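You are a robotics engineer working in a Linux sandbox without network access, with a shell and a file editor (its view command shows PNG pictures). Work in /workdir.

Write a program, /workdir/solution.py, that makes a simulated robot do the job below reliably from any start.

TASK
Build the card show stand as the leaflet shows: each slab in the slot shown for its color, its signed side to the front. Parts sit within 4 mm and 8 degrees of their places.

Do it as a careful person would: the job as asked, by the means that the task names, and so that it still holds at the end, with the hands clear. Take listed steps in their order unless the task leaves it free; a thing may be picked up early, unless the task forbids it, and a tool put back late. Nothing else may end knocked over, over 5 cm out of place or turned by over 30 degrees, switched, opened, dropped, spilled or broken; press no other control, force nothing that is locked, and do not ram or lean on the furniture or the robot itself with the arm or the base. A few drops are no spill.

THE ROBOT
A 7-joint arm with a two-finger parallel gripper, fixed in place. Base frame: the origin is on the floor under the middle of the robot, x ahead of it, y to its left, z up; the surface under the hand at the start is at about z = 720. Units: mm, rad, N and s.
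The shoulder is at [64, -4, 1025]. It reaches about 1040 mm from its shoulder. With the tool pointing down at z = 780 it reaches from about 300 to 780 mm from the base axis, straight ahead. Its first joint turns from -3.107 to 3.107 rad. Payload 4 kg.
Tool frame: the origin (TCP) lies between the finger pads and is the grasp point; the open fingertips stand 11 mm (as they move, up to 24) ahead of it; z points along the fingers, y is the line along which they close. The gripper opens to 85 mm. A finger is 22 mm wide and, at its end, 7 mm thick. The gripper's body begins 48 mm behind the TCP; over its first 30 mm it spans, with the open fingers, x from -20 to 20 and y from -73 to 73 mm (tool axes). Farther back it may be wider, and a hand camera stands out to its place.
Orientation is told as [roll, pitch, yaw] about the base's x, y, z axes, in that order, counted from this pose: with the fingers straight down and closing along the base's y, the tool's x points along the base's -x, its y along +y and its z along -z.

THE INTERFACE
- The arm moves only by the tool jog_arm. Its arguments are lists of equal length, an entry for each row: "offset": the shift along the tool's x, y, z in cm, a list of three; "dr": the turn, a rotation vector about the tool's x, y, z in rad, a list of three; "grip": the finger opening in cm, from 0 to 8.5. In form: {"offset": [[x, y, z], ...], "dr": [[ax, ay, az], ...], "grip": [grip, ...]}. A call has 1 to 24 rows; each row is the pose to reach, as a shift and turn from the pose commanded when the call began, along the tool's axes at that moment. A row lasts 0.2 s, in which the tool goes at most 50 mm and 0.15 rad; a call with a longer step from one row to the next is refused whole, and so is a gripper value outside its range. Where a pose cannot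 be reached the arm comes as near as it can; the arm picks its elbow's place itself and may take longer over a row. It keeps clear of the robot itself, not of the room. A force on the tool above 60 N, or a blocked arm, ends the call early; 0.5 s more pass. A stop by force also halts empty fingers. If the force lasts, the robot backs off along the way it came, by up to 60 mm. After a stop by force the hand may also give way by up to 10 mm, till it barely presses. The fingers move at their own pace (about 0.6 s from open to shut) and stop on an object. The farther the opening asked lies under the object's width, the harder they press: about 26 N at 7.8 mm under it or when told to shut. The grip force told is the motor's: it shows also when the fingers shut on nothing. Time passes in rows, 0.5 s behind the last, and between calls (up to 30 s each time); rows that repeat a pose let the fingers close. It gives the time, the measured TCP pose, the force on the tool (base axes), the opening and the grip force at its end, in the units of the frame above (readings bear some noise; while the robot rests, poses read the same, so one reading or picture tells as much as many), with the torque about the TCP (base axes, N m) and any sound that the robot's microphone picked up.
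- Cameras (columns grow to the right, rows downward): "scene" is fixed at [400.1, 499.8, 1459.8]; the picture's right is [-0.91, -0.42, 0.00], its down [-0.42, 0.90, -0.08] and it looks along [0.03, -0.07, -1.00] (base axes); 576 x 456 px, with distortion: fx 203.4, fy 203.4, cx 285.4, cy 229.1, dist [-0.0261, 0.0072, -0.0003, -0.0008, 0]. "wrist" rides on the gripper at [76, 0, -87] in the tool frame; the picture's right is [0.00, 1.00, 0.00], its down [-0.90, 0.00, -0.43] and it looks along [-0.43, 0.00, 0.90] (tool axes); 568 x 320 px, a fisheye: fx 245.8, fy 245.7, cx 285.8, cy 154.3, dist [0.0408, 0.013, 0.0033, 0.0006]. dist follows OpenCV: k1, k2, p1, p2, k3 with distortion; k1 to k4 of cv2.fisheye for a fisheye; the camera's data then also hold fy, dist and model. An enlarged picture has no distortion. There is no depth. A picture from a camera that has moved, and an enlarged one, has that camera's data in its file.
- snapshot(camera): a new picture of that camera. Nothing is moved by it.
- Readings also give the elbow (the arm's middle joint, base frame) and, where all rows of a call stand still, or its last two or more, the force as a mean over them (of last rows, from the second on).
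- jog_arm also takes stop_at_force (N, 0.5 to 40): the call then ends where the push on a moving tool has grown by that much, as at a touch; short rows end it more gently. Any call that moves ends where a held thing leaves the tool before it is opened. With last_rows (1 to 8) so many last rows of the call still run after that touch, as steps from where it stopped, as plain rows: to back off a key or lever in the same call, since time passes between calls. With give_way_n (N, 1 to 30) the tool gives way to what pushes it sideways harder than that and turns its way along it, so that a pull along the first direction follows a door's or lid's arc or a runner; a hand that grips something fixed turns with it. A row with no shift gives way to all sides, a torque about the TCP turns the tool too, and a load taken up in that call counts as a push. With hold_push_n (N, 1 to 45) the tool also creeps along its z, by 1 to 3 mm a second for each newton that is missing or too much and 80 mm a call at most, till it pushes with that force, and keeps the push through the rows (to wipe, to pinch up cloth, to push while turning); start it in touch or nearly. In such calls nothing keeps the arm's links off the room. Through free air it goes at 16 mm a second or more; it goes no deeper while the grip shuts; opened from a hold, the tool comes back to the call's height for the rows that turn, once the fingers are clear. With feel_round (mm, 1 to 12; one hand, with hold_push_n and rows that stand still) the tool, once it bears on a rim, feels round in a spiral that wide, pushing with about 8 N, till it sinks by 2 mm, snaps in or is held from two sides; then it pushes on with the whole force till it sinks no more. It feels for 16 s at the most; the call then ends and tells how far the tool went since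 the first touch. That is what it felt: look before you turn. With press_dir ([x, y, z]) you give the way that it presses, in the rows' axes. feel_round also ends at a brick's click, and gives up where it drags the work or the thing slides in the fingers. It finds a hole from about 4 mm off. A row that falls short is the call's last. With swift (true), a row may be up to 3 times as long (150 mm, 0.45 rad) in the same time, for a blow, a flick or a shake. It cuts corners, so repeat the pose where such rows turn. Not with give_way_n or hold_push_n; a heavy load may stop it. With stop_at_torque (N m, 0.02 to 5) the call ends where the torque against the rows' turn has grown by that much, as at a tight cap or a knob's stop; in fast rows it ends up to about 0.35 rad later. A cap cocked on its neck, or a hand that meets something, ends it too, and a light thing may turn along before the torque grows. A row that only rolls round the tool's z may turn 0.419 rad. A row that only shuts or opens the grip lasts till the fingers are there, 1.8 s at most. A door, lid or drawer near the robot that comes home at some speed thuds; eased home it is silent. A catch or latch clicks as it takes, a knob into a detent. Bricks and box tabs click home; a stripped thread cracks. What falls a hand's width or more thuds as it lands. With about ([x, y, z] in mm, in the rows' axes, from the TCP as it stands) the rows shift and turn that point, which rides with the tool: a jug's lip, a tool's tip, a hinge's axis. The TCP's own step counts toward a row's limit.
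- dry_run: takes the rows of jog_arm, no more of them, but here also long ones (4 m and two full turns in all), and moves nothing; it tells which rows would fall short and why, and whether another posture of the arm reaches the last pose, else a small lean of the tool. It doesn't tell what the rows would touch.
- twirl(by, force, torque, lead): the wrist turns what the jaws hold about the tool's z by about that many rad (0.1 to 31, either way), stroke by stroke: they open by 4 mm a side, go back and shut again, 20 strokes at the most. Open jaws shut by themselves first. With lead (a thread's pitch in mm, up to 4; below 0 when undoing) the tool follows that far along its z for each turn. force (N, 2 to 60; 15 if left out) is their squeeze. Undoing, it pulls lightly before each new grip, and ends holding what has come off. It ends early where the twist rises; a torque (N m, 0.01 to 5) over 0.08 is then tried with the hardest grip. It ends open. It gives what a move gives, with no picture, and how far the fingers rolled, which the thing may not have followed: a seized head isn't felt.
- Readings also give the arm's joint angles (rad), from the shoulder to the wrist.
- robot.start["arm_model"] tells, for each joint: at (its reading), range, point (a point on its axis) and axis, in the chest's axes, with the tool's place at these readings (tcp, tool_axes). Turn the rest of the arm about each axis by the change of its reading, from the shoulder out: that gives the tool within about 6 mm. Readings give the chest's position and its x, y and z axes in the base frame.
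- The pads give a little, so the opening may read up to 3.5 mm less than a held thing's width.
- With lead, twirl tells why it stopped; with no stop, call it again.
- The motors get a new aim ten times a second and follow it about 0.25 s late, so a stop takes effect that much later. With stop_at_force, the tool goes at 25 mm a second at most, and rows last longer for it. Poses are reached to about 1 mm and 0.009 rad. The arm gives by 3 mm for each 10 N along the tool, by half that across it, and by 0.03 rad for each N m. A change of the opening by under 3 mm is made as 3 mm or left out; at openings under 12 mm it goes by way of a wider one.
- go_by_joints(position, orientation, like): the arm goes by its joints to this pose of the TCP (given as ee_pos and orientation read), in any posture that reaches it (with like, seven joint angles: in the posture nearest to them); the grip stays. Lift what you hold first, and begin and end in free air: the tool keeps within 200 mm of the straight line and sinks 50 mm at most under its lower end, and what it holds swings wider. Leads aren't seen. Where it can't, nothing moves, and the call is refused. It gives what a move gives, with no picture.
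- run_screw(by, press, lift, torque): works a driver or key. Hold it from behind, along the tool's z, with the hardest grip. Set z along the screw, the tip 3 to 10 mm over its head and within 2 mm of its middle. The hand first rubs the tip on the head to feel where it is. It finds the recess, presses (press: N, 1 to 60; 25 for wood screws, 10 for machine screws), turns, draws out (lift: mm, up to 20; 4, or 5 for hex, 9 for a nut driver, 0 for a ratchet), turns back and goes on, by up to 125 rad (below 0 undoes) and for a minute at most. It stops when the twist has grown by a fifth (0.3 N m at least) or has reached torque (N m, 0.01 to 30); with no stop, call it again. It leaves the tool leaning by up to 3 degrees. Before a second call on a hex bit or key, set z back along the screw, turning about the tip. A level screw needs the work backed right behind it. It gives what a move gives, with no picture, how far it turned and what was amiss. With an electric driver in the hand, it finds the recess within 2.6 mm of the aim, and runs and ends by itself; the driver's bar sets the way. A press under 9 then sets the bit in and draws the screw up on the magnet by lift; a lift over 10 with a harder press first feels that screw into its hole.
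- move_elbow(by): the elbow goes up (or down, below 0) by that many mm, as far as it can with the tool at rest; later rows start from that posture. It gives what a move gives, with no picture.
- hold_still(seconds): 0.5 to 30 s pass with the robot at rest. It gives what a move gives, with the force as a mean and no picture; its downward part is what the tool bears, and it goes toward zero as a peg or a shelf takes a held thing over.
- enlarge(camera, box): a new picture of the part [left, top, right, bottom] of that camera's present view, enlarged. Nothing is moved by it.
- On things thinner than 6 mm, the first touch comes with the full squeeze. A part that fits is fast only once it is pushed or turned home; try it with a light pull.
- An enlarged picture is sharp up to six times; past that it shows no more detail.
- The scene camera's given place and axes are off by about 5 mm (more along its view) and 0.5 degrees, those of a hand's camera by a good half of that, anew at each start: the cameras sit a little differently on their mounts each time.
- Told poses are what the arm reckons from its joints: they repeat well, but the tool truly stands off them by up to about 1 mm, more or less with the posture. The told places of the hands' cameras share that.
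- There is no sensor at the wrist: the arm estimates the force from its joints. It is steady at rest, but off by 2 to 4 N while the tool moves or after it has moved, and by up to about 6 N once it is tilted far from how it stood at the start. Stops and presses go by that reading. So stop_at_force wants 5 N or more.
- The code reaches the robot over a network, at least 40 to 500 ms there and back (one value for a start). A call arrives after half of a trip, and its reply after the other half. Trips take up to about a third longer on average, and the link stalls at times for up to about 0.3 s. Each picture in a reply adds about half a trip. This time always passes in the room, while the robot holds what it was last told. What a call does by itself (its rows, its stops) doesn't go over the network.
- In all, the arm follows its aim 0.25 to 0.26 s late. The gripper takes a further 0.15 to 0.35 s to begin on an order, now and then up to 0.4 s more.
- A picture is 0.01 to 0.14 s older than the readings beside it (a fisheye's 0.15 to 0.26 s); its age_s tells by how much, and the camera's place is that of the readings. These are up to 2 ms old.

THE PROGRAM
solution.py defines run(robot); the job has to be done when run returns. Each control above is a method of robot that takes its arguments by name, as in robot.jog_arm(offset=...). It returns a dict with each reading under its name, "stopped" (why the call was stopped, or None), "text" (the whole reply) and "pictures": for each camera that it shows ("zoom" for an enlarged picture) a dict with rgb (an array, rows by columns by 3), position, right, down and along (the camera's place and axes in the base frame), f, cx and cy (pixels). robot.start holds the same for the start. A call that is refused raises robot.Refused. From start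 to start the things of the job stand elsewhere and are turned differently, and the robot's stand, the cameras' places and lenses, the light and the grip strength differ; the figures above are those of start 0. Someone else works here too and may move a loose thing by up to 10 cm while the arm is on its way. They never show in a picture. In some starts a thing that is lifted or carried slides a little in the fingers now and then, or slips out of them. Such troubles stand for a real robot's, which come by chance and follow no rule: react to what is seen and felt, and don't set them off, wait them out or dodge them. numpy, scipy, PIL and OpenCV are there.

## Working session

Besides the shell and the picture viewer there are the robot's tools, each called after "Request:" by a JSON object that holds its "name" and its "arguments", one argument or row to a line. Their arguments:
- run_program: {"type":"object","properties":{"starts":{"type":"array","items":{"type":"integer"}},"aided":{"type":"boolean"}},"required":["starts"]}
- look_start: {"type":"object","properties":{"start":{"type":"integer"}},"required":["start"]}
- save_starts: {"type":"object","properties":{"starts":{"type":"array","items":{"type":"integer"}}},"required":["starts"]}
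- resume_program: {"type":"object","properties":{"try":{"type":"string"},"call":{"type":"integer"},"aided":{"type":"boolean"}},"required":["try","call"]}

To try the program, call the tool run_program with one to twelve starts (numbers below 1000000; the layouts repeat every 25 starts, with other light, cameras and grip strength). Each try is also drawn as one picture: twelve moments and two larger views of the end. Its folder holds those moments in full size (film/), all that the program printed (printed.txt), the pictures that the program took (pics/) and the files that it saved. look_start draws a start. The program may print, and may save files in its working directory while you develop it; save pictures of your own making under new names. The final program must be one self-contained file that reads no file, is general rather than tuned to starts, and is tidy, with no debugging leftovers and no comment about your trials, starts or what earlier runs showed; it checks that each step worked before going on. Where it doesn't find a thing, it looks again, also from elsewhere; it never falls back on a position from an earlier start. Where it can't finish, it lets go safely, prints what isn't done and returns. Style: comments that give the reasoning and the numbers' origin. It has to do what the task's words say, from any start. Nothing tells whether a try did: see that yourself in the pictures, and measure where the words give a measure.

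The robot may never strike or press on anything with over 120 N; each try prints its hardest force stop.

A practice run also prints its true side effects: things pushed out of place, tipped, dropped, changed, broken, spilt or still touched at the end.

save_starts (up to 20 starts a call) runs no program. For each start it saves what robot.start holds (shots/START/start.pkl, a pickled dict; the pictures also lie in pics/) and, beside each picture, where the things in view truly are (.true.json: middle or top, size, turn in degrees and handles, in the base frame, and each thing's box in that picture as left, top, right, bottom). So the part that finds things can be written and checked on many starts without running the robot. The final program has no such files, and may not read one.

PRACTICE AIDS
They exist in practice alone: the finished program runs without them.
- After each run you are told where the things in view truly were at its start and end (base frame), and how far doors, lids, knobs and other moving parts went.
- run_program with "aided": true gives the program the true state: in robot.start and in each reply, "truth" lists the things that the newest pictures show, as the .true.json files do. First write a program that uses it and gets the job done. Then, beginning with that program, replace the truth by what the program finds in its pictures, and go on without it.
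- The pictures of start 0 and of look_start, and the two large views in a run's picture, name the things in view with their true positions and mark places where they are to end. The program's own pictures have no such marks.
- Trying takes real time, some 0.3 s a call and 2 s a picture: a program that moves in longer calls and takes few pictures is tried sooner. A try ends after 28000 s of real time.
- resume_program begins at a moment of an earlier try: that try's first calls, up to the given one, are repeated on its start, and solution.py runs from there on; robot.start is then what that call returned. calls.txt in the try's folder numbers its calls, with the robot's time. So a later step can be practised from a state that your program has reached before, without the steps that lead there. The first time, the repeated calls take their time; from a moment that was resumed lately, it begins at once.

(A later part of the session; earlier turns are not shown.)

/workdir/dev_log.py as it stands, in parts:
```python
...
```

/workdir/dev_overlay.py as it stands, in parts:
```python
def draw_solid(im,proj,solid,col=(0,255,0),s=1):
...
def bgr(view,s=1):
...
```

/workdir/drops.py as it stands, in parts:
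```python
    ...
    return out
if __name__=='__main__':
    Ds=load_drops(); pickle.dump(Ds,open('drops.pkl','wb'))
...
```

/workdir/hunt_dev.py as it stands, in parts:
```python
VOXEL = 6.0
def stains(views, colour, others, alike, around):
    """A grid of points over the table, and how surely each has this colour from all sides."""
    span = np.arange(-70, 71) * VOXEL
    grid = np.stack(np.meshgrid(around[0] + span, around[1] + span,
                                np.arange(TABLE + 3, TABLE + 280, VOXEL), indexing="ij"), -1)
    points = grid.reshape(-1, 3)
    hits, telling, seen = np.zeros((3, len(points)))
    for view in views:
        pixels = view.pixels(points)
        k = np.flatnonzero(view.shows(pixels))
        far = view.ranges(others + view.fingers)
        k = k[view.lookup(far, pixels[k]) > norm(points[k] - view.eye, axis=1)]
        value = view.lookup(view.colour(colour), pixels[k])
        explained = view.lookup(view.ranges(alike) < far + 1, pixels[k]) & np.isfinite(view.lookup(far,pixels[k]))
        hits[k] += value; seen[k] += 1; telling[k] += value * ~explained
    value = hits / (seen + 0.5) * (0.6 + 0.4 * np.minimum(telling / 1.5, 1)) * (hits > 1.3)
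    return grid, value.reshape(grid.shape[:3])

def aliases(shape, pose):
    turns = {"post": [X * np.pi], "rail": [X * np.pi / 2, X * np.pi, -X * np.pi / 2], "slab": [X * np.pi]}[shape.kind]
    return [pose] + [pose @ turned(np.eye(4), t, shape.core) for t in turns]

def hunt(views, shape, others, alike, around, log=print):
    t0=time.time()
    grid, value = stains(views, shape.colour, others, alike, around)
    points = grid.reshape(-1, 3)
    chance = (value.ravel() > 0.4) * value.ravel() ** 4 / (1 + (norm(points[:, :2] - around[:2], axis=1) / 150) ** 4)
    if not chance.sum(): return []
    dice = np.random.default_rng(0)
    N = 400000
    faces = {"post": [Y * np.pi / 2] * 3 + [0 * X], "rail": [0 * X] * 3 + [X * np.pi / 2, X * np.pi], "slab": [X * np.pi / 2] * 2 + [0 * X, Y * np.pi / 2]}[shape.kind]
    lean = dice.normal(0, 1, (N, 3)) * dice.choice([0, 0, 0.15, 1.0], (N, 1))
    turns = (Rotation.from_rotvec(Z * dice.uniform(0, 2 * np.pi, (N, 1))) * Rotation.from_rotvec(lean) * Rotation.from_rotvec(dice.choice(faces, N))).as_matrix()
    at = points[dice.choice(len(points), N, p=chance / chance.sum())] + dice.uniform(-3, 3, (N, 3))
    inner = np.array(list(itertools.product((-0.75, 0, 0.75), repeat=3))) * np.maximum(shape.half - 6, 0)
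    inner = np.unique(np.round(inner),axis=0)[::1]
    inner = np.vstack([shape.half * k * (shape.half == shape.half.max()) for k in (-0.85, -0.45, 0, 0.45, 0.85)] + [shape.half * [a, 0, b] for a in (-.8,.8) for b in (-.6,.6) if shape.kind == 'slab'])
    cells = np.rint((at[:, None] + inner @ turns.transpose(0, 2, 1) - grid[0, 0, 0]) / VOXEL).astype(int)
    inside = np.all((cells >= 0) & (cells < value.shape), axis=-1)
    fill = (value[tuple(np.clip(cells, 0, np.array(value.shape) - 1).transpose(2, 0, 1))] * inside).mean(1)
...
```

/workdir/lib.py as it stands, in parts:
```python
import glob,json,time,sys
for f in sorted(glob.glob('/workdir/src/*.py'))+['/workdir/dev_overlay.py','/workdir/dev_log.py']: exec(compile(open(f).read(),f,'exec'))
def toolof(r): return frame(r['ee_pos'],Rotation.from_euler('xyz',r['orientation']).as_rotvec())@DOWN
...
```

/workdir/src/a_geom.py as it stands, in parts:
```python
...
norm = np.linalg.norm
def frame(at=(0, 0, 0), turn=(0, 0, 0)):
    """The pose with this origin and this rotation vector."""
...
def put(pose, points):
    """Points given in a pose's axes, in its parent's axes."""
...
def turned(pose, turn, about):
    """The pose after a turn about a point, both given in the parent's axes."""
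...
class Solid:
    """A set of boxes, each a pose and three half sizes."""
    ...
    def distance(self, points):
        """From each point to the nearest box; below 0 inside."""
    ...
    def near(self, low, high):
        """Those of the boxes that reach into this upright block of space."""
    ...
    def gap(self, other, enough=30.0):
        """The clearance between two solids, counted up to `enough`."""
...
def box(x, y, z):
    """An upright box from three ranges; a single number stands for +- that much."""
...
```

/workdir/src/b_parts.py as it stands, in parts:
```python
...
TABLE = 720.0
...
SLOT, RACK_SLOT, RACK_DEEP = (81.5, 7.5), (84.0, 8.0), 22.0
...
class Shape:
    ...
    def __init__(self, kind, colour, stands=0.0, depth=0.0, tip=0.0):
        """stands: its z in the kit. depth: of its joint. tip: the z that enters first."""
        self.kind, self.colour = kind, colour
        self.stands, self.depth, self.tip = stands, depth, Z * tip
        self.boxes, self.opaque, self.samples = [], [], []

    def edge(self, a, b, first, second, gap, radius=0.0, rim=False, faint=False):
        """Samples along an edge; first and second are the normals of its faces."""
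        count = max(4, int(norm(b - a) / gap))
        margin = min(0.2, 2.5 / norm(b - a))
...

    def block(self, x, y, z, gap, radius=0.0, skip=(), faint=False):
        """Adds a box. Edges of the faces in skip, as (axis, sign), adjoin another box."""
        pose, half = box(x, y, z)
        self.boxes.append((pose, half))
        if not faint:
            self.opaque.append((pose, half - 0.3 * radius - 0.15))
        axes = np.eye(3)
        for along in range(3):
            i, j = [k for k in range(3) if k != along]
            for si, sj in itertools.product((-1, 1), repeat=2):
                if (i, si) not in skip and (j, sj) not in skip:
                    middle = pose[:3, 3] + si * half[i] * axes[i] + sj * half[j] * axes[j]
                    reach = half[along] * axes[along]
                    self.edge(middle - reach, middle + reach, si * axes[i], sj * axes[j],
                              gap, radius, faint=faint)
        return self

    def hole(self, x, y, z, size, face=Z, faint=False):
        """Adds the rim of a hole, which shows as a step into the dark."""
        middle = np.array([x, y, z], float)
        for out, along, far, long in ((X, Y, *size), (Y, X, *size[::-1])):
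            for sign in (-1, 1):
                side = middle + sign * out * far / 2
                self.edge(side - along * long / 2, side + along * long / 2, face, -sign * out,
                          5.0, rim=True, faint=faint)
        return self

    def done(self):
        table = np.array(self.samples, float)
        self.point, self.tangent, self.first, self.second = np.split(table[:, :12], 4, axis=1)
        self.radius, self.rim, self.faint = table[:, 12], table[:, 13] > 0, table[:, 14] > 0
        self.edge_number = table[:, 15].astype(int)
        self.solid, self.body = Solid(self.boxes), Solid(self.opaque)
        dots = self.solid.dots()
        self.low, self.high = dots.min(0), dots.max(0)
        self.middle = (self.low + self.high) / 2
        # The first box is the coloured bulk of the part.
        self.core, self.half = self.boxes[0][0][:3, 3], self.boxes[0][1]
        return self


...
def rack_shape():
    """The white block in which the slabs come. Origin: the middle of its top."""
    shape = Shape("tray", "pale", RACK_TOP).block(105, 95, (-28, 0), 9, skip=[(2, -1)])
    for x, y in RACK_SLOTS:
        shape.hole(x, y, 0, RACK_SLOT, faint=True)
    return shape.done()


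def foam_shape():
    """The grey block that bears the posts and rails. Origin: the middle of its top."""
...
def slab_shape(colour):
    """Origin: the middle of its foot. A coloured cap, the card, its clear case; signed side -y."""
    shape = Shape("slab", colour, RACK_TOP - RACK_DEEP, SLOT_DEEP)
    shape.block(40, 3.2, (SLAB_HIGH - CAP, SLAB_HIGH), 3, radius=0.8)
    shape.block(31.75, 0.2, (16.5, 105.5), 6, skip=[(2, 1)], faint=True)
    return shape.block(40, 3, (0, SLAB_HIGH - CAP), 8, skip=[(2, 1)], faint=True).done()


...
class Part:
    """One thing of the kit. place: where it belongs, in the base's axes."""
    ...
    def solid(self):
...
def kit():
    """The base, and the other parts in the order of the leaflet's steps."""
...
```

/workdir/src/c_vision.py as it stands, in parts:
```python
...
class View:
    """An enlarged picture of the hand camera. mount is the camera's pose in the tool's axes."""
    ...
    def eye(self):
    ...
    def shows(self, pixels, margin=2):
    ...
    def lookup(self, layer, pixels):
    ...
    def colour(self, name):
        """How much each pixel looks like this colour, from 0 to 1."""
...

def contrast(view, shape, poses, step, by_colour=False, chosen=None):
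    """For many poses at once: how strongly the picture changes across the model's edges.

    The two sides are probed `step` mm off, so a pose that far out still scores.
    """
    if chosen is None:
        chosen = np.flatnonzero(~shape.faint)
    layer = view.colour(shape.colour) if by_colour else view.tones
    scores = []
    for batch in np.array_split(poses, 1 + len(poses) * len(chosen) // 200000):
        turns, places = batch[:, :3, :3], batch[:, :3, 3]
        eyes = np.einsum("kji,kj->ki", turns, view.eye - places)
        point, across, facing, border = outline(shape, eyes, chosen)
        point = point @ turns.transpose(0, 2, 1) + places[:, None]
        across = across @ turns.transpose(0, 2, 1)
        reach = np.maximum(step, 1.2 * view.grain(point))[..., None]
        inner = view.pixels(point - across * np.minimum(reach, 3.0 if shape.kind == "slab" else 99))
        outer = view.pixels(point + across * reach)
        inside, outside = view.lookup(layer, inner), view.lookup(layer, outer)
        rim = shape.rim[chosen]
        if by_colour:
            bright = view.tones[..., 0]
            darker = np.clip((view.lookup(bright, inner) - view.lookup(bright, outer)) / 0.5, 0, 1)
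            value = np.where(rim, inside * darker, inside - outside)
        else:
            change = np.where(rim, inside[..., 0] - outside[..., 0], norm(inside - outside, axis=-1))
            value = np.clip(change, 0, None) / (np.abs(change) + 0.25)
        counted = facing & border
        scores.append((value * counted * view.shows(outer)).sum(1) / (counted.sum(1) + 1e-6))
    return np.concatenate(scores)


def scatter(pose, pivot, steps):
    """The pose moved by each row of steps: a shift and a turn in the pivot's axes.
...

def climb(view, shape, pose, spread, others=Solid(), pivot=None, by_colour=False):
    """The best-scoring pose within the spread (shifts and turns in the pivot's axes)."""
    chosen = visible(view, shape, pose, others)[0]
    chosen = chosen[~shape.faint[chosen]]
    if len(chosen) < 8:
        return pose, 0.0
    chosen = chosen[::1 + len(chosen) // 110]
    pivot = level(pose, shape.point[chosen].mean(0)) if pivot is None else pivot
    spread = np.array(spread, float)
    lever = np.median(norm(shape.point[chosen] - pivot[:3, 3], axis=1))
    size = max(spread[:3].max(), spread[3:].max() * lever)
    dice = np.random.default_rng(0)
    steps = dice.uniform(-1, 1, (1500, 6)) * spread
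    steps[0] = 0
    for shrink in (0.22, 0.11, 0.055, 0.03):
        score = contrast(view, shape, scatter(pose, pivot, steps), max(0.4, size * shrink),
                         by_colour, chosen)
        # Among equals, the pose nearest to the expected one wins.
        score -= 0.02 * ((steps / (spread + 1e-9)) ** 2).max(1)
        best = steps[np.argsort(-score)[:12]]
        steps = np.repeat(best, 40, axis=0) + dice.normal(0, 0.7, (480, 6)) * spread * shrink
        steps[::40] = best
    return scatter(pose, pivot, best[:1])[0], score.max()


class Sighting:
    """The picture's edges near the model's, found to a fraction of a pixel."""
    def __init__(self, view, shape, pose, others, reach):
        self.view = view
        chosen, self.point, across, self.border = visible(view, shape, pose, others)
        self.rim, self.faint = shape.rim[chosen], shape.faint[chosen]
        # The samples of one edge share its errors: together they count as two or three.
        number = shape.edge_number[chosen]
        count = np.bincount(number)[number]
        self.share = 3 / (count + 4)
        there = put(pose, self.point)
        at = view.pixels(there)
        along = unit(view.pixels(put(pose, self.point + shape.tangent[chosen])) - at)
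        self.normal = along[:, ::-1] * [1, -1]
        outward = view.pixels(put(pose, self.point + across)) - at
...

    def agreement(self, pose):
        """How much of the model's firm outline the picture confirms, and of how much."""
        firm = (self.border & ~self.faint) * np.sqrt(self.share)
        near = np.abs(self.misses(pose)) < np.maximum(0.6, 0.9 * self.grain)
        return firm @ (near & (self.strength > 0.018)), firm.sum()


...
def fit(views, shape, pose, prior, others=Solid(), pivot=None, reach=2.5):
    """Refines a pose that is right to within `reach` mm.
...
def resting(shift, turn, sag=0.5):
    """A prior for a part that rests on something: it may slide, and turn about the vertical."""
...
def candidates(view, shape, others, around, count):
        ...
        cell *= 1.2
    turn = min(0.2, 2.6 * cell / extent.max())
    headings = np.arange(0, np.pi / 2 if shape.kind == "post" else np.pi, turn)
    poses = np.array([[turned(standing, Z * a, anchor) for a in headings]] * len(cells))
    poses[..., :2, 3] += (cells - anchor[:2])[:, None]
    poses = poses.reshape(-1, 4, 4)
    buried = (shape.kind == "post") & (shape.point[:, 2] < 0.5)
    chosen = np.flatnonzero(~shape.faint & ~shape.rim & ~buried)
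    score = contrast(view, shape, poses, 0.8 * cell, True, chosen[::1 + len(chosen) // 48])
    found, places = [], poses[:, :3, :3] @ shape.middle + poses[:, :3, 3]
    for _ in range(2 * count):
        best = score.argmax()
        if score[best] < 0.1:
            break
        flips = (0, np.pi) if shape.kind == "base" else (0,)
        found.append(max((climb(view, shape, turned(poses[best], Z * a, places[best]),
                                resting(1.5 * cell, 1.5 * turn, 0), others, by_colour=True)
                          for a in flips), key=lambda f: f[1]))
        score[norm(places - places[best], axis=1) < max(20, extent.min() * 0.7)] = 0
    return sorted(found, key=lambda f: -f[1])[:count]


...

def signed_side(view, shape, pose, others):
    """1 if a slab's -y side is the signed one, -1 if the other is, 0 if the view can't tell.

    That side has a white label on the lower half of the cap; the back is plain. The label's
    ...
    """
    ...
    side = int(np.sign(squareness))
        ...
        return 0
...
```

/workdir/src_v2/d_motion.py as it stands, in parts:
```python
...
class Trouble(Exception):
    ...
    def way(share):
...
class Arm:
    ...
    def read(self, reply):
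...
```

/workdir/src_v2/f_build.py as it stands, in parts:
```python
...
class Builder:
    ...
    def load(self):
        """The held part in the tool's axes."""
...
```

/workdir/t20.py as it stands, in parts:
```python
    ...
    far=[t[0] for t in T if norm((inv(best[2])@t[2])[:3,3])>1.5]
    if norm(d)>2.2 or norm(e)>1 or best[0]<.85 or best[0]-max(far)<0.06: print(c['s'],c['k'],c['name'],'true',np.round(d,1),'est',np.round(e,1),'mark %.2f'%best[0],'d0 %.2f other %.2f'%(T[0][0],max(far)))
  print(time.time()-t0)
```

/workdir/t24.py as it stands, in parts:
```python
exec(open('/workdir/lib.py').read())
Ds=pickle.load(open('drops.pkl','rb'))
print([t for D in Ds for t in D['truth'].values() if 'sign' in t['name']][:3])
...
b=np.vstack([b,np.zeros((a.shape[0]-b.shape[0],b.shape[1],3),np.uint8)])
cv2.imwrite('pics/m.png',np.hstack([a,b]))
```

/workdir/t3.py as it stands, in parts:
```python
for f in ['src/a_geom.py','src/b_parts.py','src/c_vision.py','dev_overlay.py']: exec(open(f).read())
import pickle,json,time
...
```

```bash
cd /workdir && cat > ed.py <<'E'
def sub(path,old,new,n=1):
    s=open(path).read(); assert s.count(old)>=1,(path,old)
    if n==1: assert s.count(old)==1,(path,old,s.count(old))
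    open(path,'w').write(s.replace(old,new))
def cut(path,start,end,new=''):
    s=open(path).read(); i=s.index(start); j=s.index(end,i) if end else len(s)
    open(path,'w').write(s[:i]+new+s[j:])
A,B,C,D,E_,F=['/workdir/src/'+n+'.py' for n in ('a_geom','b_parts','c_vision','d_motion','e_plan','f_build')]
E
python3 - <<'E'
exec(open('ed.py').read())
sub(B,'''        self.boxes, self.opaque, self.samples = [], [], []

    def edge(self, a, b, first, second, gap, radius=0.0, rim=False, faint=False):
        """Samples along an edge; first and second are the normals of its faces."""
''','''        self.boxes, self.opaque, self.holes, self.samples = [], [], [], []

    def edge(self, a, b, first, second, gap, radius=0.0, rim=False, faint=0):
        """Samples along an edge; first and second are the normals of its faces.

        faint is 1 for an edge that does not always show, 2 for one of clear plastic.
        """
''')
sub(B,'skip=(), faint=False):','skip=(), faint=0):')
sub(B,'''    def hole(self, x, y, z, size, face=Z, faint=False):
        """Adds the rim of a hole, which shows as a step into the dark."""
        middle = np.array([x, y, z], float)
''','''    def hole(self, x, y, z, size, face=Z, faint=0):
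        """Adds a hole, whose rim shows as a step into the dark."""
        middle = np.array([x, y, z], float)
        self.holes.append((frame(middle), (size[0] / 2, size[1] / 2, RACK_DEEP)))
''')
sub(B,'''        self.edge_number =''','''        self.clear, self.edge_number = table[:, 14] > 1,''')
sub(B,'RACK_SLOT, faint=True','RACK_SLOT, faint=1')
sub(B,'''105.5), 6, skip=[(2, 1)], faint=True''','''105.5), 6, skip=[(2, 1)], faint=1''')
sub(B,'''8, skip=[(2, 1)], faint=True''','''8, skip=[(2, 1)], faint=2''')
sub(C,'''def contrast(view, shape, poses, step, by_colour=False, chosen=None):
    """For many poses at once: how strongly the picture changes across the model's edges.

    The two sides are probed `step` mm off, so a pose that far out still scores.
    """
    if chosen is None:
        chosen = np.flatnonzero(~shape.faint)
    layer = view.colour(shape.colour) if by_colour else view.tones
    scores = []
''','''def contrast(view, shape, poses, step, chosen, by_colour=0.0, ranges=None):
    """For many poses at once: how strongly the picture changes across the chosen edges.

    The two sides are probed `step` mm off, so a pose that far out still scores. by_colour
    (0 to 1) is how much it counts that the part's own colour ends there. ranges: how far
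    away the things are that may hide it.
    """
    rim, firm, scores = shape.rim[chosen], ~shape.faint[chosen], []
''')
cut(C,'''        inside, outside = view.lookup(layer, inner)''','''    return np.concatenate(scores)''','''        change = view.lookup(view.tones, inner) - view.lookup(view.tones, outer)
        change = np.where(rim, change[..., 0], norm(change, axis=-1))
        value = np.clip(change, 0, None) / (np.abs(change) + 0.25)
        if by_colour:
            inside, outside = (view.lookup(view.colour(shape.colour), at) for at in (inner, outer))
            ending = np.where(rim, inside * np.clip(change / 0.5, 0, 1), inside - outside)
            value += by_colour * firm * (ending - value)
        value *= view.shows(outer)
        if ranges is not None:
            value *= view.lookup(ranges, inner) > norm(point - view.eye, axis=-1) - 10
        counted = facing & border
        scores.append((value * counted).sum(1) / (counted.sum(1) + 1e-6))
''')
sub(C,'pivot=None, by_colour=False):','pivot=None, by_colour=0.0):')
sub(C,'''max(0.4, size * shrink),
                         by_colour, chosen)''','''max(0.4, size * shrink),
                         chosen, by_colour)''')
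sub(C,'0.8 * cell, True, chosen[::1 + len(chosen) // 48])','0.8 * cell, chosen[::1 + len(chosen) // 48], 1.0)')
sub(C,'by_colour=True)','by_colour=1.0)')
sub(C,'''        self.rim, self.faint = shape.rim[chosen], shape.faint[chosen]
''','''        self.rim, self.faint, self.clear = shape.rim[chosen], shape.faint[chosen], shape.clear[chosen]
''')
sub(C,'''    def agreement(self, pose):
        """How much of the model's firm outline the picture confirms, and of how much."""
        firm = (self.border & ~self.faint) * np.sqrt(self.share)
''','''    def agreement(self, pose, faint_too=False):
        """How much of the model's outline the picture confirms, and of how much."""
        firm = (self.border & ~(self.clear if faint_too else self.faint)) * np.sqrt(self.share)
''')
sub(C,'''def signed_side(''','''VOXEL = 6.0
FLOOR = Solid([box(3000, 3000, (TABLE - 100, TABLE))])


def stains(views, colour, others, alike, around, span):
    """A grid of points over the table, and how surely each has this colour from all sides.

    `alike` are known things of that colour: in front of them the colour tells little.
    """
    across = np.arange(-span, span, VOXEL)
    grid = np.stack(np.meshgrid(around[0] + across, around[1] + across,
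                                np.arange(TABLE + 3, TABLE + 290, VOXEL), indexing="ij"), -1)
    points = grid.reshape(-1, 3)
    hits, telling, seen = np.zeros((3, len(points)))
    for view in views:
        pixels, far = view.pixels(points), view.ranges(others + view.fingers + FLOOR)
        k = np.flatnonzero(view.shows(pixels))
        k = k[view.lookup(far, pixels[k]) > norm(points[k] - view.eye, axis=1)]
        value = view.lookup(view.colour(colour), pixels[k])
        seen[k] += 1
        hits[k] += value
        telling[k] += value * view.lookup(view.ranges(alike) > far + 1, pixels[k])
    value = hits / (seen + 0.5) * np.minimum(0.6 + 0.27 * telling, 1) * (hits > 1.3)
    return grid, value.reshape(grid.shape[:3])


def guesses(shape, grid, value, around, dice):
    """Random poses whose bulk fills points of the part's colour. Most lie on a face."""
    points = grid.reshape(-1, 3)
    chance = ((value > 0.4) * value ** 4).ravel() / (1 + (norm((points - around)[:, :2], axis=1) / 150) ** 4)
    if not chance.any():
        return np.zeros((0, 4, 4))
    count = 400000
    faces = {"post": [Y, Y, Y, Z], "rail": [Z, Z, Z, X, 2 * X], "slab": [X, X, Y, 0 * Z]}[shape.kind]
    turns = (Rotation.from_rotvec(Z * dice.uniform(0, 2 * np.pi, (count, 1)))
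             * Rotation.from_rotvec(dice.normal(size=(count, 3)) * dice.choice([0, 0, 0.15, 1], (count, 1)))
             * Rotation.from_rotvec(dice.choice(faces, count) * np.pi / 2)).as_matrix()
    at = points[dice.choice(len(points), count, p=chance / chance.sum())] + dice.uniform(-3, 3, (count, 3))
    inner = np.outer([-0.85, -0.45, 0, 0.45, 0.85], shape.half * (shape.half == shape.half.max()))
    cells = (at[:, None] + inner @ turns.transpose(0, 2, 1) - points[0]) / VOXEL
    fill = map_coordinates(value, cells.transpose(2, 0, 1), order=0).mean(1)
    best = np.argsort(-fill - dice.uniform(0, 0.15, count))[:40000]
    poses = np.tile(np.eye(4), (len(best), 1, 1))
    poses[:, :3, :3], poses[:, :3, 3] = turns[best], at[best] - turns[best] @ shape.core
    return poses


def sinking(shape, poses, others, holes, count=40):
    """How deep each pose reaches into other things or the table, their holes apart."""
    dots = shape.solid.dots()
    corners = np.array(list(itertools.product(*zip(shape.low, shape.high))))
    dots = np.vstack([dots[::1 + len(dots) // count], dots[norm(dots[:, None] - corners, axis=2).argmin(0)]])
    points = (dots @ poses[:, :3, :3].transpose(0, 2, 1) + poses[:, None, :3, 3]).reshape(-1, 3)
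    deep = -(others + FLOOR).near(points.min(0), points.max(0)).distance(points)
    inside = deep > 0
    deep[inside] = np.minimum(deep[inside], holes.distance(points[inside]))
    return np.maximum(deep.reshape(len(poses), -1).max(1), 0)


def hunt(views, shape, others, alike, holes, around, span):
    """Searches several views for a part that may lie in any way. Returns its pose and mark.

    The best of the guesses are varied at random, round after round, in ever smaller steps.
    """
    dice = np.random.default_rng(0)
    poses = guesses(shape, *stains(views, shape.colour, others, alike, around, span), around, dice)
    if not len(poses):
        return None, 0.0
    ranges = [view.ranges(others + view.fingers) for view in views]
    edges, pivot = np.flatnonzero(~shape.clear), frame(shape.core)
    levers = np.array([norm(np.cross(shape.point[edges] - shape.core, axis), axis=1).mean()
                       for axis in (X, Y, Z)])
    flips = [turned(np.eye(4), X * np.pi * k / 2, shape.core)
             for k in ((0, 1, 2, 3) if shape.kind == "rail" else (0, 2))]
    for step, count, kept in ((3.5, 48, 500), (3.0, 70, 300), (2.2, 90, 200), (1.6, 110, 200), (1.2, 110, 100)):
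        chosen = dice.choice(edges, min(count, len(edges)), replace=False)
        score = sum(contrast(view, shape, poses, step, chosen, 0.5, far) for view, far in zip(views, ranges))
        best = np.argsort(-score)[:8 * kept]
        poses = poses[best]
        score = score[best] / (1 + (sinking(shape, poses, others, holes) / (6 * step)) ** 2)
        poses = poses[np.argsort(-score)]
        # No one place and direction may crowd out the others.
        kinds = np.rint(np.c_[(poses[:, :3, :3] @ shape.middle + poses[:, :3, 3]) / 25, poses[:, :3, 2]])
        kinds = np.unique(kinds, axis=0, return_inverse=True)[1].ravel()
        rank = np.tril(kinds[:, None] == kinds).sum(1)
        leaders, poses = poses[rank == 1], poses[rank <= kept // 12][:kept]
        steps = dice.normal(0, step, (20 * len(poses), 6)) / np.r_[1, 1, 1, levers]
        steps *= dice.choice([0.2, 0.5, 1.5], steps.shape) * (np.arange(len(steps)) % 20 > 0)[:, None]
        poses = np.vstack([np.repeat(poses, 20, axis=0) @ scatter(np.eye(4), pivot, steps),
                           *(poses @ flip for flip in flips[1:])])
    found = []
    for pose, flip in itertools.product(leaders[:5], flips):
        pose = fit(views, shape, pose @ flip, [2, 2, 2, *(2 / levers)], others, pivot, 2.5)[0]
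        good, total = borne_out(views, shape, pose, others)
        # A thing at rest neither reaches into another nor hangs in the air.
        unreal = max(sinking(shape, pose[None], others, holes, 200)[0],
                     shape.solid.at(pose).gap(others + FLOOR))
        trust = 1 / (1 + (unreal / 8) ** 2)
        found.append((good * trust - 0.35 * total, pose, good * trust / (total + 15)))
    return max(found, key=lambda f: f[0])[1:]


def borne_out(views, shape, pose, others):
    """How much of a part's outline the views confirm, each with a little slack, and of how much."""
    sums = np.zeros(2)
    for view in views:
        own = fit([view], shape, pose, resting(0.6, 0.004), others, reach=1.5)[0]
        sums += Sighting(view, shape, own, others, 1.0).agreement(own, True)
    return sums


def signed_side(''')
E
cat > t25.py <<'E'
exec(open('/workdir/lib.py').read())
Ds=pickle.load(open('drops.pkl','rb'))
def setup(D):
    base,parts=kit(); V=[View(p,D['mount'],t,w,D['gain']) for p,t,w in D['pics']]
    for p in [base]+parts: p.pose=D['poses'][p.name][0]
    part=[p for p in parts if p.name==D['name']][0]
    known=[p for p in [base]+parts if p.pose is not None]
    for t in {t['name']:t for t in D['truth'].values()}.values():
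        if t['name'] in('foam block','sorting block'):
            q=Part('t',foam_shape() if 'foam' in t['name'] else rack_shape(),(0,0,0)); q.pose=frame([*t['centre'][:2],q.shape.stands],Z*np.radians(t['yaw'])); known.append(q)
    others=sum((p.solid() for p in known),Solid()); alike=sum((p.solid() for p in known if p.shape.colour==part.shape.colour),Solid())
    holes=sum((Solid(p.shape.holes).at(p.pose) for p in known),Solid())
    return V,part,others,alike,holes
if __name__=='__main__':
  rows=[]
  for i in map(int,sys.argv[1:]):
    D=Ds[i]; V,part,others,alike,holes=setup(D); t0=time.time()
    p,m=hunt(V,part.shape,others,alike,holes,D['at'],300)
    if p is None: print(i,'none'); continue
    c=put(p,part.shape.middle); t=min(D['truth'].values(),key=lambda t:norm(np.array(t['centre'])-c))
    print(i,D['name'],'err',c-t['centre'],'tilt %.1f/%d'%(np.degrees(np.arccos(p[2,2])),t['tilt']),'mark %.2f'%m,'%.0f s'%(time.time()-t0),borne_out(V,part.shape,p,others))
    ims=[]
    for v in V[:4]:
        im=bgr(v); draw_solid(im,v.pixels,part.shape.solid.at(p))
        ims.append(cv2.resize(im,(400,400),interpolation=cv2.INTER_AREA))
    rows.append(np.hstack(ims))
  cv2.imwrite('pics/h%s.jpg'%sys.argv[1],np.vstack(rows))
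E
export OMP_NUM_THREADS=1 OPENBLAS_NUM_THREADS=1; (python3 t25.py 0 1 2 3 8 9 11 > o1.txt 2>&1 & python3 t25.py 4 5 6 7 10 12 > o2.txt 2>&1; wait); cat o1.txt o2.txt
```

```text
0 purple slab err [-0.34  0.33  0.99] tilt 90.3/90 mark 0.87 23 s [211.54 226.37]
1 green slab err [0.06 0.51 0.25] tilt 0.4/0 mark 0.77 18 s [135.91 160.2 ]
2 blue slab err [-0.2   0.24  0.62] tilt 89.8/90 mark 0.68 16 s [136.31 186.43]
3 red slab err [0.3  0.18 0.28] tilt 101.4/101 mark 0.83 16 s [135.21 147.95]
8 orange slab err [-0.12  0.09 -0.03] tilt 0.1/0 mark 0.82 19 s [143.2 160.2]
9 red slab err [-0.22 -0.35  0.9 ] tilt 90.3/90 mark 0.81 14 s [164.83 189.08]
11 yellow slab err [  0.93  40.39 -15.46] tilt 88.4/0 mark 0.13 19 s [15.92 84.4 ]
4 middle rail err [ 0.05  0.45 -0.23] tilt 11.9/12 mark 0.88 27 s [315.   341.38]
5 left short post err [ 0.59  0.61 -1.38] tilt 90.2/90 mark 0.75 13 s [118.48 139.77]
6 right short post err [-0.24  1.61 -1.17] tilt 89.7/90 mark 0.74 13 s [126.69 150.47]
7 middle rail err [28.31 45.24  6.64] tilt 114.6/90 mark 0.36 20 s [ 48.63 111.92]
10 purple slab err [-0.87  0.19  0.15] tilt 90.1/90 mark 0.76 15 s [ 91.86 105.33]
12 left tall post err [ 0.13 -2.26  0.82] tilt 89.6/90 mark 0.79 18 s [173.64 205.09]
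```

```bash
cd /workdir && cat > t26.py <<'E'
exec(open('t25.py').read().split("if __name__")[0])
D=Ds[7]; V,part,others,alike,holes=setup(D); sh=part.shape
T=frame((449,331,764),Z*np.radians(138))
T,m=fit(V,sh,T,[2,2,1,.02,.02,.02],others,reach=3); print(m,borne_out(V,sh,T,others))
grid,value=stains(V,'walnut',others,alike,D['at'],300)
inner = np.outer([-0.85, -0.45, 0, 0.45, 0.85], [119,0,0])+sh.core
print(map_coordinates(value,((put(T,inner)-grid[0,0,0])/VOXEL).T,order=0),(value>.4).sum(),(value>.6).sum())
P=guesses(sh,grid,value,D['at'],np.random.default_rng(0))
def err(P):
    e=sh.core+np.array([[119,0,0],[-119,0,0]]); a=e@P[:,:3,:3].transpose(0,2,1)+P[:,None,:3,3]; b=put(T,e)
    return np.minimum(norm(a-b,axis=2).max(1),norm(a-b[::-1],axis=2).max(1))
e=err(P); print(np.sort(e)[:20])
ch=np.flatnonzero(~sh.clear)[::6]
R=[v.ranges(others+v.fingers) for v in V]
for bc in (0,.5,1):
    sc=sum(contrast(v,sh,np.vstack([T[None],P]),3.5,ch,bc,r) for v,r in zip(V,R)); print(bc,sc[0],np.sort(sc[1:])[[-1,-100,-500,-4000]],sc[1:][np.argsort(e)[:10]])
ims=[np.dstack([(v.colour('walnut')*255).astype(np.uint8)]*3) for v in V]
for im,v in zip(ims,V): draw_solid(im,v.pixels,sh.solid.at(T))
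cv2.imwrite('pics/m.png',cv2.resize(np.hstack(ims),None,fx=.7,fy=.7))
E
python3 t26.py
```

```text
0.8780483634899685 [249.07 256.37]
[0.   0.   0.   0.   0.29] 7410 408
[ 9.19  9.86 12.02 12.31 12.98 13.51 14.02 14.28 14.5  14.51 15.45 15.64 15.91 16.15 16.3  16.67 16.95 16.98 17.47 17.5 ]
0 2.2760433309805586 [2.   1.66 1.48 1.12] [1.19 1.14 1.67 0.78 0.7  1.59 1.61 1.56 0.85 0.82]
0.5 1.8415373780660338 [1.69 1.18 0.95 0.69] [0.32 0.75 1.1  0.4  0.34 0.94 0.82 0.75 0.37 0.32]
1 1.407031503867482 [1.69 0.9  0.61 0.34] [-0.56  0.36  0.53  0.01 -0.01  0.29  0.03 -0.06 -0.12 -0.19]
```

View /workdir/pics/m.png

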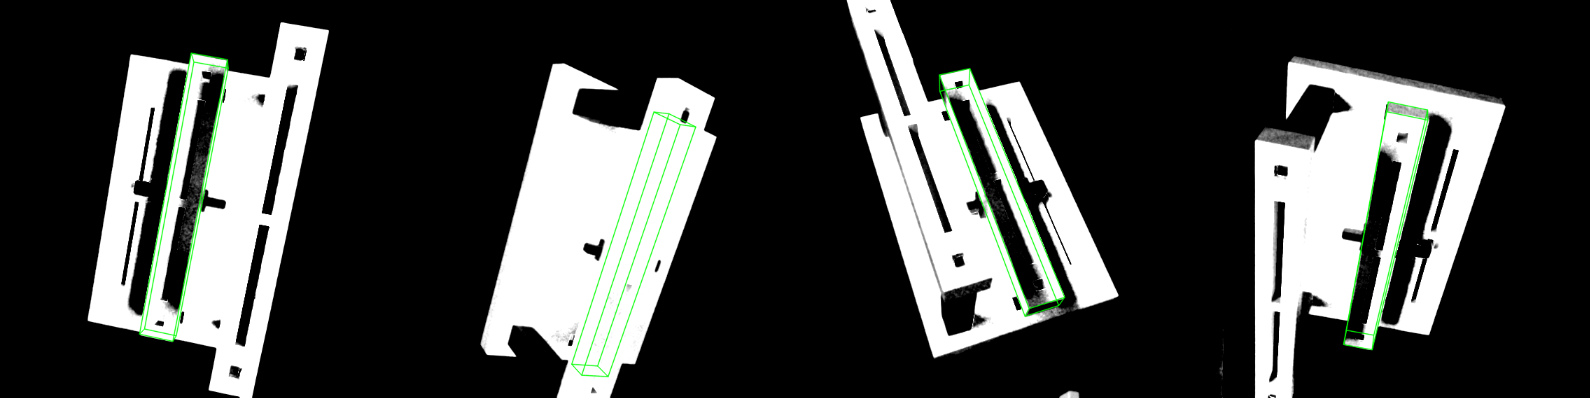

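```bash
cd /workdir && python3 - <<'E'
exec(open('ed.py').read())
sub(C,'''        value = view.lookup(view.colour(colour), pixels[k])
        seen[k] += 1
        hits[k] += value
        telling[k] += value * view.lookup(view.ranges(alike) > far + 1, pixels[k])
''','''        # Slots, labels and shadows leave gaps of up to 30 mm in a part's colour.
        plain = cv2.medianBlur(view.colour(colour), 5)
        size = int(30 * view.focal / (view.eye[2] - TABLE)) | 1
        filled = cv2.morphologyEx(plain, cv2.MORPH_CLOSE, np.ones((size, size)))
        seen[k] += 1
        hits[k] += view.lookup(filled, pixels[k])
        telling[k] += view.lookup(plain * (view.ranges(alike) > far + 1), pixels[k])
''')
E
python3 t26.py; export OMP_NUM_THREADS=1 OPENBLAS_NUM_THREADS=1; (python3 t25.py 0 1 2 3 8 9 11 > o1.txt 2>&1 & python3 t25.py 4 5 6 7 10 12 > o2.txt 2>&1; wait); cat o1.txt o2.txt
```

```text
0.8780483634899685 [249.07 256.37]
[0.54 0.51 0.51 0.51 0.51] 12413 686
[ 6.32  6.48  7.18  7.55  7.93  8.5   9.82 10.39 10.46 10.89 11.81 11.88 12.35 12.39 13.51 13.54 13.63 13.68 14.06 14.12]
0 2.2760433309805586 [2.01 1.79 1.66 1.38] [1.64 1.82 1.67 1.75 1.46 1.55 1.25 1.2  1.59 1.53]
0.5 1.8415373780660338 [1.56 1.19 1.03 0.82] [0.62 1.41 1.18 1.33 1.13 0.93 0.78 0.69 0.64 0.82]
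1 1.407031503867482 [1.44 0.88 0.66 0.4 ] [-0.4   0.99  0.69  0.91  0.8   0.3   0.31  0.18 -0.31  0.12]
0 purple slab err [-0.65  0.1   0.9 ] tilt 90.2/90 mark 0.88 20 s [210.24 224.76]
1 green slab err [-0.12 -0.42  0.15] tilt 0.4/0 mark 0.76 20 s [133.41 160.2 ]
2 blue slab err [0.33 0.2  0.54] tilt 89.9/90 mark 0.68 18 s [136.44 186.43]
3 red slab err [0.3  0.17 0.29] tilt 101.4/101 mark 0.83 18 s [135.21 147.95]
8 orange slab err [-0.13  0.08 -0.03] tilt 0.1/0 mark 0.81 22 s [142.57 160.2 ]
9 red slab err [-0.21 -0.37  0.87] tilt 90.3/90 mark 0.81 13 s [165.74 189.08]
11 yellow slab err [-1.2  38.56  5.65] tilt 87.7/0 mark 0.17 14 s [ 20.12 102.53]
4 middle rail err [ 0.06  0.45 -0.23] tilt 11.9/12 mark 0.88 22 s [315.27 341.38]
5 left short post err [ 0.71  0.5  -1.4 ] tilt 90.1/90 mark 0.75 15 s [119.06 139.88]
6 right short post err [-0.34  1.64 -1.09] tilt 89.6/90 mark 0.73 17 s [125.47 151.02]
7 middle rail err [ 0.85  0.31 -0.77] tilt 178.5/0 mark 0.79 24 s [87.16 94.4 ]
10 purple slab err [-0.87  0.19  0.13] tilt 90.1/90 mark 0.75 18 s [ 90.63 105.33]
12 left tall post err [ 0.11 -2.27  0.85] tilt 89.6/90 mark 0.79 14 s [173.72 205.09]
```

```bash
cd /workdir && python3 - <<'E'
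import glob,re,numpy as np
for f in sorted(glob.glob('runs/01[456]*/trace.txt')):
    name=None;out=[];n=0
    for l in open(f):
        m=re.search(r'see_loose (.*?) \[',l)
        if m: name=m[1]; n+=1
        m=re.search(r'pick w \S+ tilt (\S+) z (\S+)',l)
        if m: pk=m[1]+'/'+m[2]
        m=re.search(r'held \[([^\]]*)\] \[([^\]]*)\]',l)
        if m:
            v=np.array(m[1].split(),float)
            if np.linalg.norm(v)>1.8: out.append('%s(%s):%s'%(name,pk,v))
        if 'TROUBLE' in l: out.append(name and name+' '+l[12:90].strip())
    print(f[5:-10],n,out)
E
grep -h -B3 -A1 "left the" runs/016_start29/trace.txt runs/016_start34/trace.txt runs/015_start{3,10,11}/trace.txt | cut -c1-200; grep -h -A3 "see_loose middle rail" runs/015*/trace.txt | grep "pick w" | cut -c1-60
```

```text
015_start10 2 ['left tall post(0.00/110):[ 0.2 -0.2 -4.1]', 'right tall post OUBLE in carry a move was cut short (stopped in row 11: the held thing left th']
015_start11 2 ['right tall post OUBLE in carry a move was cut short (stopped in row 7: the held thing left the']
015_start2 12 ['right short post(-0.20/45):[ 1.1 -0.7  1.5]']
015_start3 9 ['left tall post(-0.00/110):[-0.7 -0.4 -9.4]', 'right short post(-0.20/46):[ 1.8 -0.2 -6.6]', 'right short post(-0.20/46):[-1.6 -0.1  2. ]', 'middle rail(-0.00/31):[-0.7  0.2 -4. ]', 'purple slab(-0.00/132):[ 2.1 -0.3 -5.4]', 'green slab ROUBLE in carry a move was cut short (stopped in row 13: the held thing left t']
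015_start4 5 ['top rail(0.00/31):[ 0.1 -0.5 -3.6]', "right short post ROUBLE in carry the right short post can't be put in as it is held [np.float64"]
015_start5 12 ['blue slab(-0.00/140):[ 0.2 -0.5 -1.8]']
015_start6 12 ['right tall post(0.10/110):[-0.6 -0.7 -2.2]']
015_start7 12 ['right short post(-0.20/45):[-1.8  0.   1.6]']
015_start8 11 ['blue slab(0.00/141):[-5.   0.5 -5.9]', 'blue slab(0.00/141):[-2.4 -0.   0.7]', 'blue slab(0.00/141):[ 4.2 -0.5 -1. ]', 'red slab(0.00/140):[-1.2  0.6 -2. ]', 'red slab ROUBLE in insert the red slab does not go in [np.float64(0.89)] w 6.4 F [1.1,']
015_start9 11 ['red slab(0.00/132):[-8.5  0.2 -1.7]', 'red slab(0.00/132):[ 1.9 -0.3 -0.5]', 'red slab(0.00/132):[-2.6 -0.1  0.8]', 'red slab(0.00/132):[-3.6 -0.3  1.3]', 'red slab ROUBLE in insert the red slab does not go in [] w 6.4 F [-0.8, -0.5, -1.6]']
016_start25 1 ['left tall post(-0.01/109):[ 3.2 -0.3 -8.1]', 'left tall post(-0.01/109):[ -5.7   0.1 -13. ]', 'left tall post(-0.01/109):[31.6  0.1  5.4]', 'left tall post OUBLE in see_built the left tall post is not in its place [np.float64(1.0), np']
016_start26 12 []
016_start27 3 ['top rail OUBLE in pick the fingers met something on the way to the top rail [] w 50.4 F']
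016_start28 0 [None]
016_start29 6 ['left tall post(0.10/110):[-0.3 -0.  -6.4]', 'left short post(-0.30/45):[-0.1  0.1 -2.7]', 'middle rail ROUBLE in carry a move was cut short (stopped in row 7: the held thing left th']
016_start30 6 []
016_start31 6 []
016_start32 12 []
016_start33 3 ['the top rail is not where it was OUBLE in see_loose the top rail is not where it was [np.float64(0.04), np.floa']
016_start34 6 ['middle rail ROUBLE in pick the middle rail does not come out [] w 19.7 F [0.2, 0.0, -2.6]']
016_start35 12 []
016_start36 1 ['left tall post OUBLE in pick a move was cut short (out of reach) [] w 40.0 F [-0.8, -1.3, 1.6']
  299 #155 see_built right short post [ 0.2 -0.4  0.2] [ 0 -1  4] [1.0, 1.0]
  308 #157 see_loose middle rail [-0.3  0.2  0.2] [ 0  0 -2] [0.99]
  318 #162 pick w 30.1 tilt 0.00 z 31 q [666.45   1.19  -1.92] 
  320 #163   cut short stopped in row 7: the held thing left the tool; the commande F [1.  0.3 0. ] w 14.7 [-195.2  271.8   55.2] [  179   104 -1055] []
  320 #163 TROUBLE in carry a move was cut short (stopped in row 7: the held thing left the tool; the commanded pose is now the measured one) [] w 14.7 F [1.0, 0.3, 0.0] stopped in row 7: the held thi
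  320 #163 done, real 508 s, cpu 50 s
--
  266 #135 insert off [0.3 0.  0.5] F [1.  0.  2.4] None 
  269 #138 see_built right short post [ 0.4 -0.1  0.4] [-7  0  0] [1.0, 0.97]
  280 #141 see_loose middle rail [-0.3 -0.3  0.5] [0 1 4] [1.0]
  292 #148   cut short stopped in row 7: the held thing left the tool; the commande F [ 0.2  0.  -2.6] w 19.7 [ 0.   1.1 -1.2] [0 3 1] []
  292 #148 TROUBLE in pick the middle rail does not come out [] w 19.7 F [0.2, 0.0, -2.6] stopped in row 7: the held thing left th
--
  433 #259 see_loose green slab [-0.7  0.1  0. ] [ 0  0 13] [1.0]
  442 #266 ref pic
  444 #267 pick w 6.5 tilt -0.00 z 141 q [602.19   1.16  -0.84] 
  448 #268   cut short stopped in row 13: the held thing left the tool; the command F [-0.4  2.  -1.4] w 0.0 [ 48.7 328.5  26.3] [ 54  16 953] []
  448 #268 TROUBLE in carry a move was cut short (stopped in row 13: the held thing left the tool; the commanded pose is now the measured one) [] w 0.0 F [-0.4, 2.0, -1.4] stopped in row 13: the held 
  448 #268 done, real 692 s, cpu 57 s
--
  137 #57 see_loose right tall post [-0.1  0.  -0. ] [ 0 -1 -1] [0.99]
  148 #64 ref pic
  150 #65 pick w 20.2 tilt -0.10 z 110 q [687.05   1.31   2.45] 
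  154 #66   cut short stopped in row 11: the held thing left the tool; the command F [ 0.2 -0.7  1.7] w 0.0 [243.3  90.4 -24.9] [ -67   25 -729] []
  154 #66 TROUBLE in carry a move was cut short (stopped in row 11: the held thing left the tool; the commanded pose is now the measured one) [] w 0.0 F [0.2, -0.7, 1.7] stopped in row 11: the held th
  154 #66 done, real 289 s, cpu 38 s
--
  133 #54 see_loose right tall post [-0.3 -0.2  0.5] [  0   1 -31] [0.99]
  143 #61 ref pic
  146 #62 pick w 20.0 tilt -0.10 z 109 q [685.63   1.3    2.46] 
  152 #64   cut short stopped in row 7: the held thing left the tool; the commande F [ 0.4 -0.9  0. ] w 0.0 [ 86.1 -22.9  -8.9] [ -20   37 -497] []
  152 #64 TROUBLE in carry a move was cut short (stopped in row 7: the held thing left the tool; the commanded pose is now the measured one) [] w 0.0 F [0.4, -0.9, 0.0] stopped in row 7: the held thin
  152 #64 done, real 301 s, cpu 45 s
  258 #148 pick w 30.1 tilt -0.00 z 30 q [544.66   0.84  -1.
  310 #173 pick w 30.0 tilt -0.00 z 31 q [616.79   1.03   0.
  280 #148 pick w 29.9 tilt 0.00 z 30 q [592.47   0.96  -2.0
  290 #147 pick w 30.1 tilt -0.00 z 30 q [625.34   1.06   1.
  267 #149 pick w 30.0 tilt -0.00 z 30 q [648.75   1.13  -1.
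  293 #149 pick w 30.0 tilt 0.00 z 31 q [604.92   1.    -2.1
  288 #156 pick w 30.0 tilt -0.00 z 31 q [604.72   0.99  -2.
```

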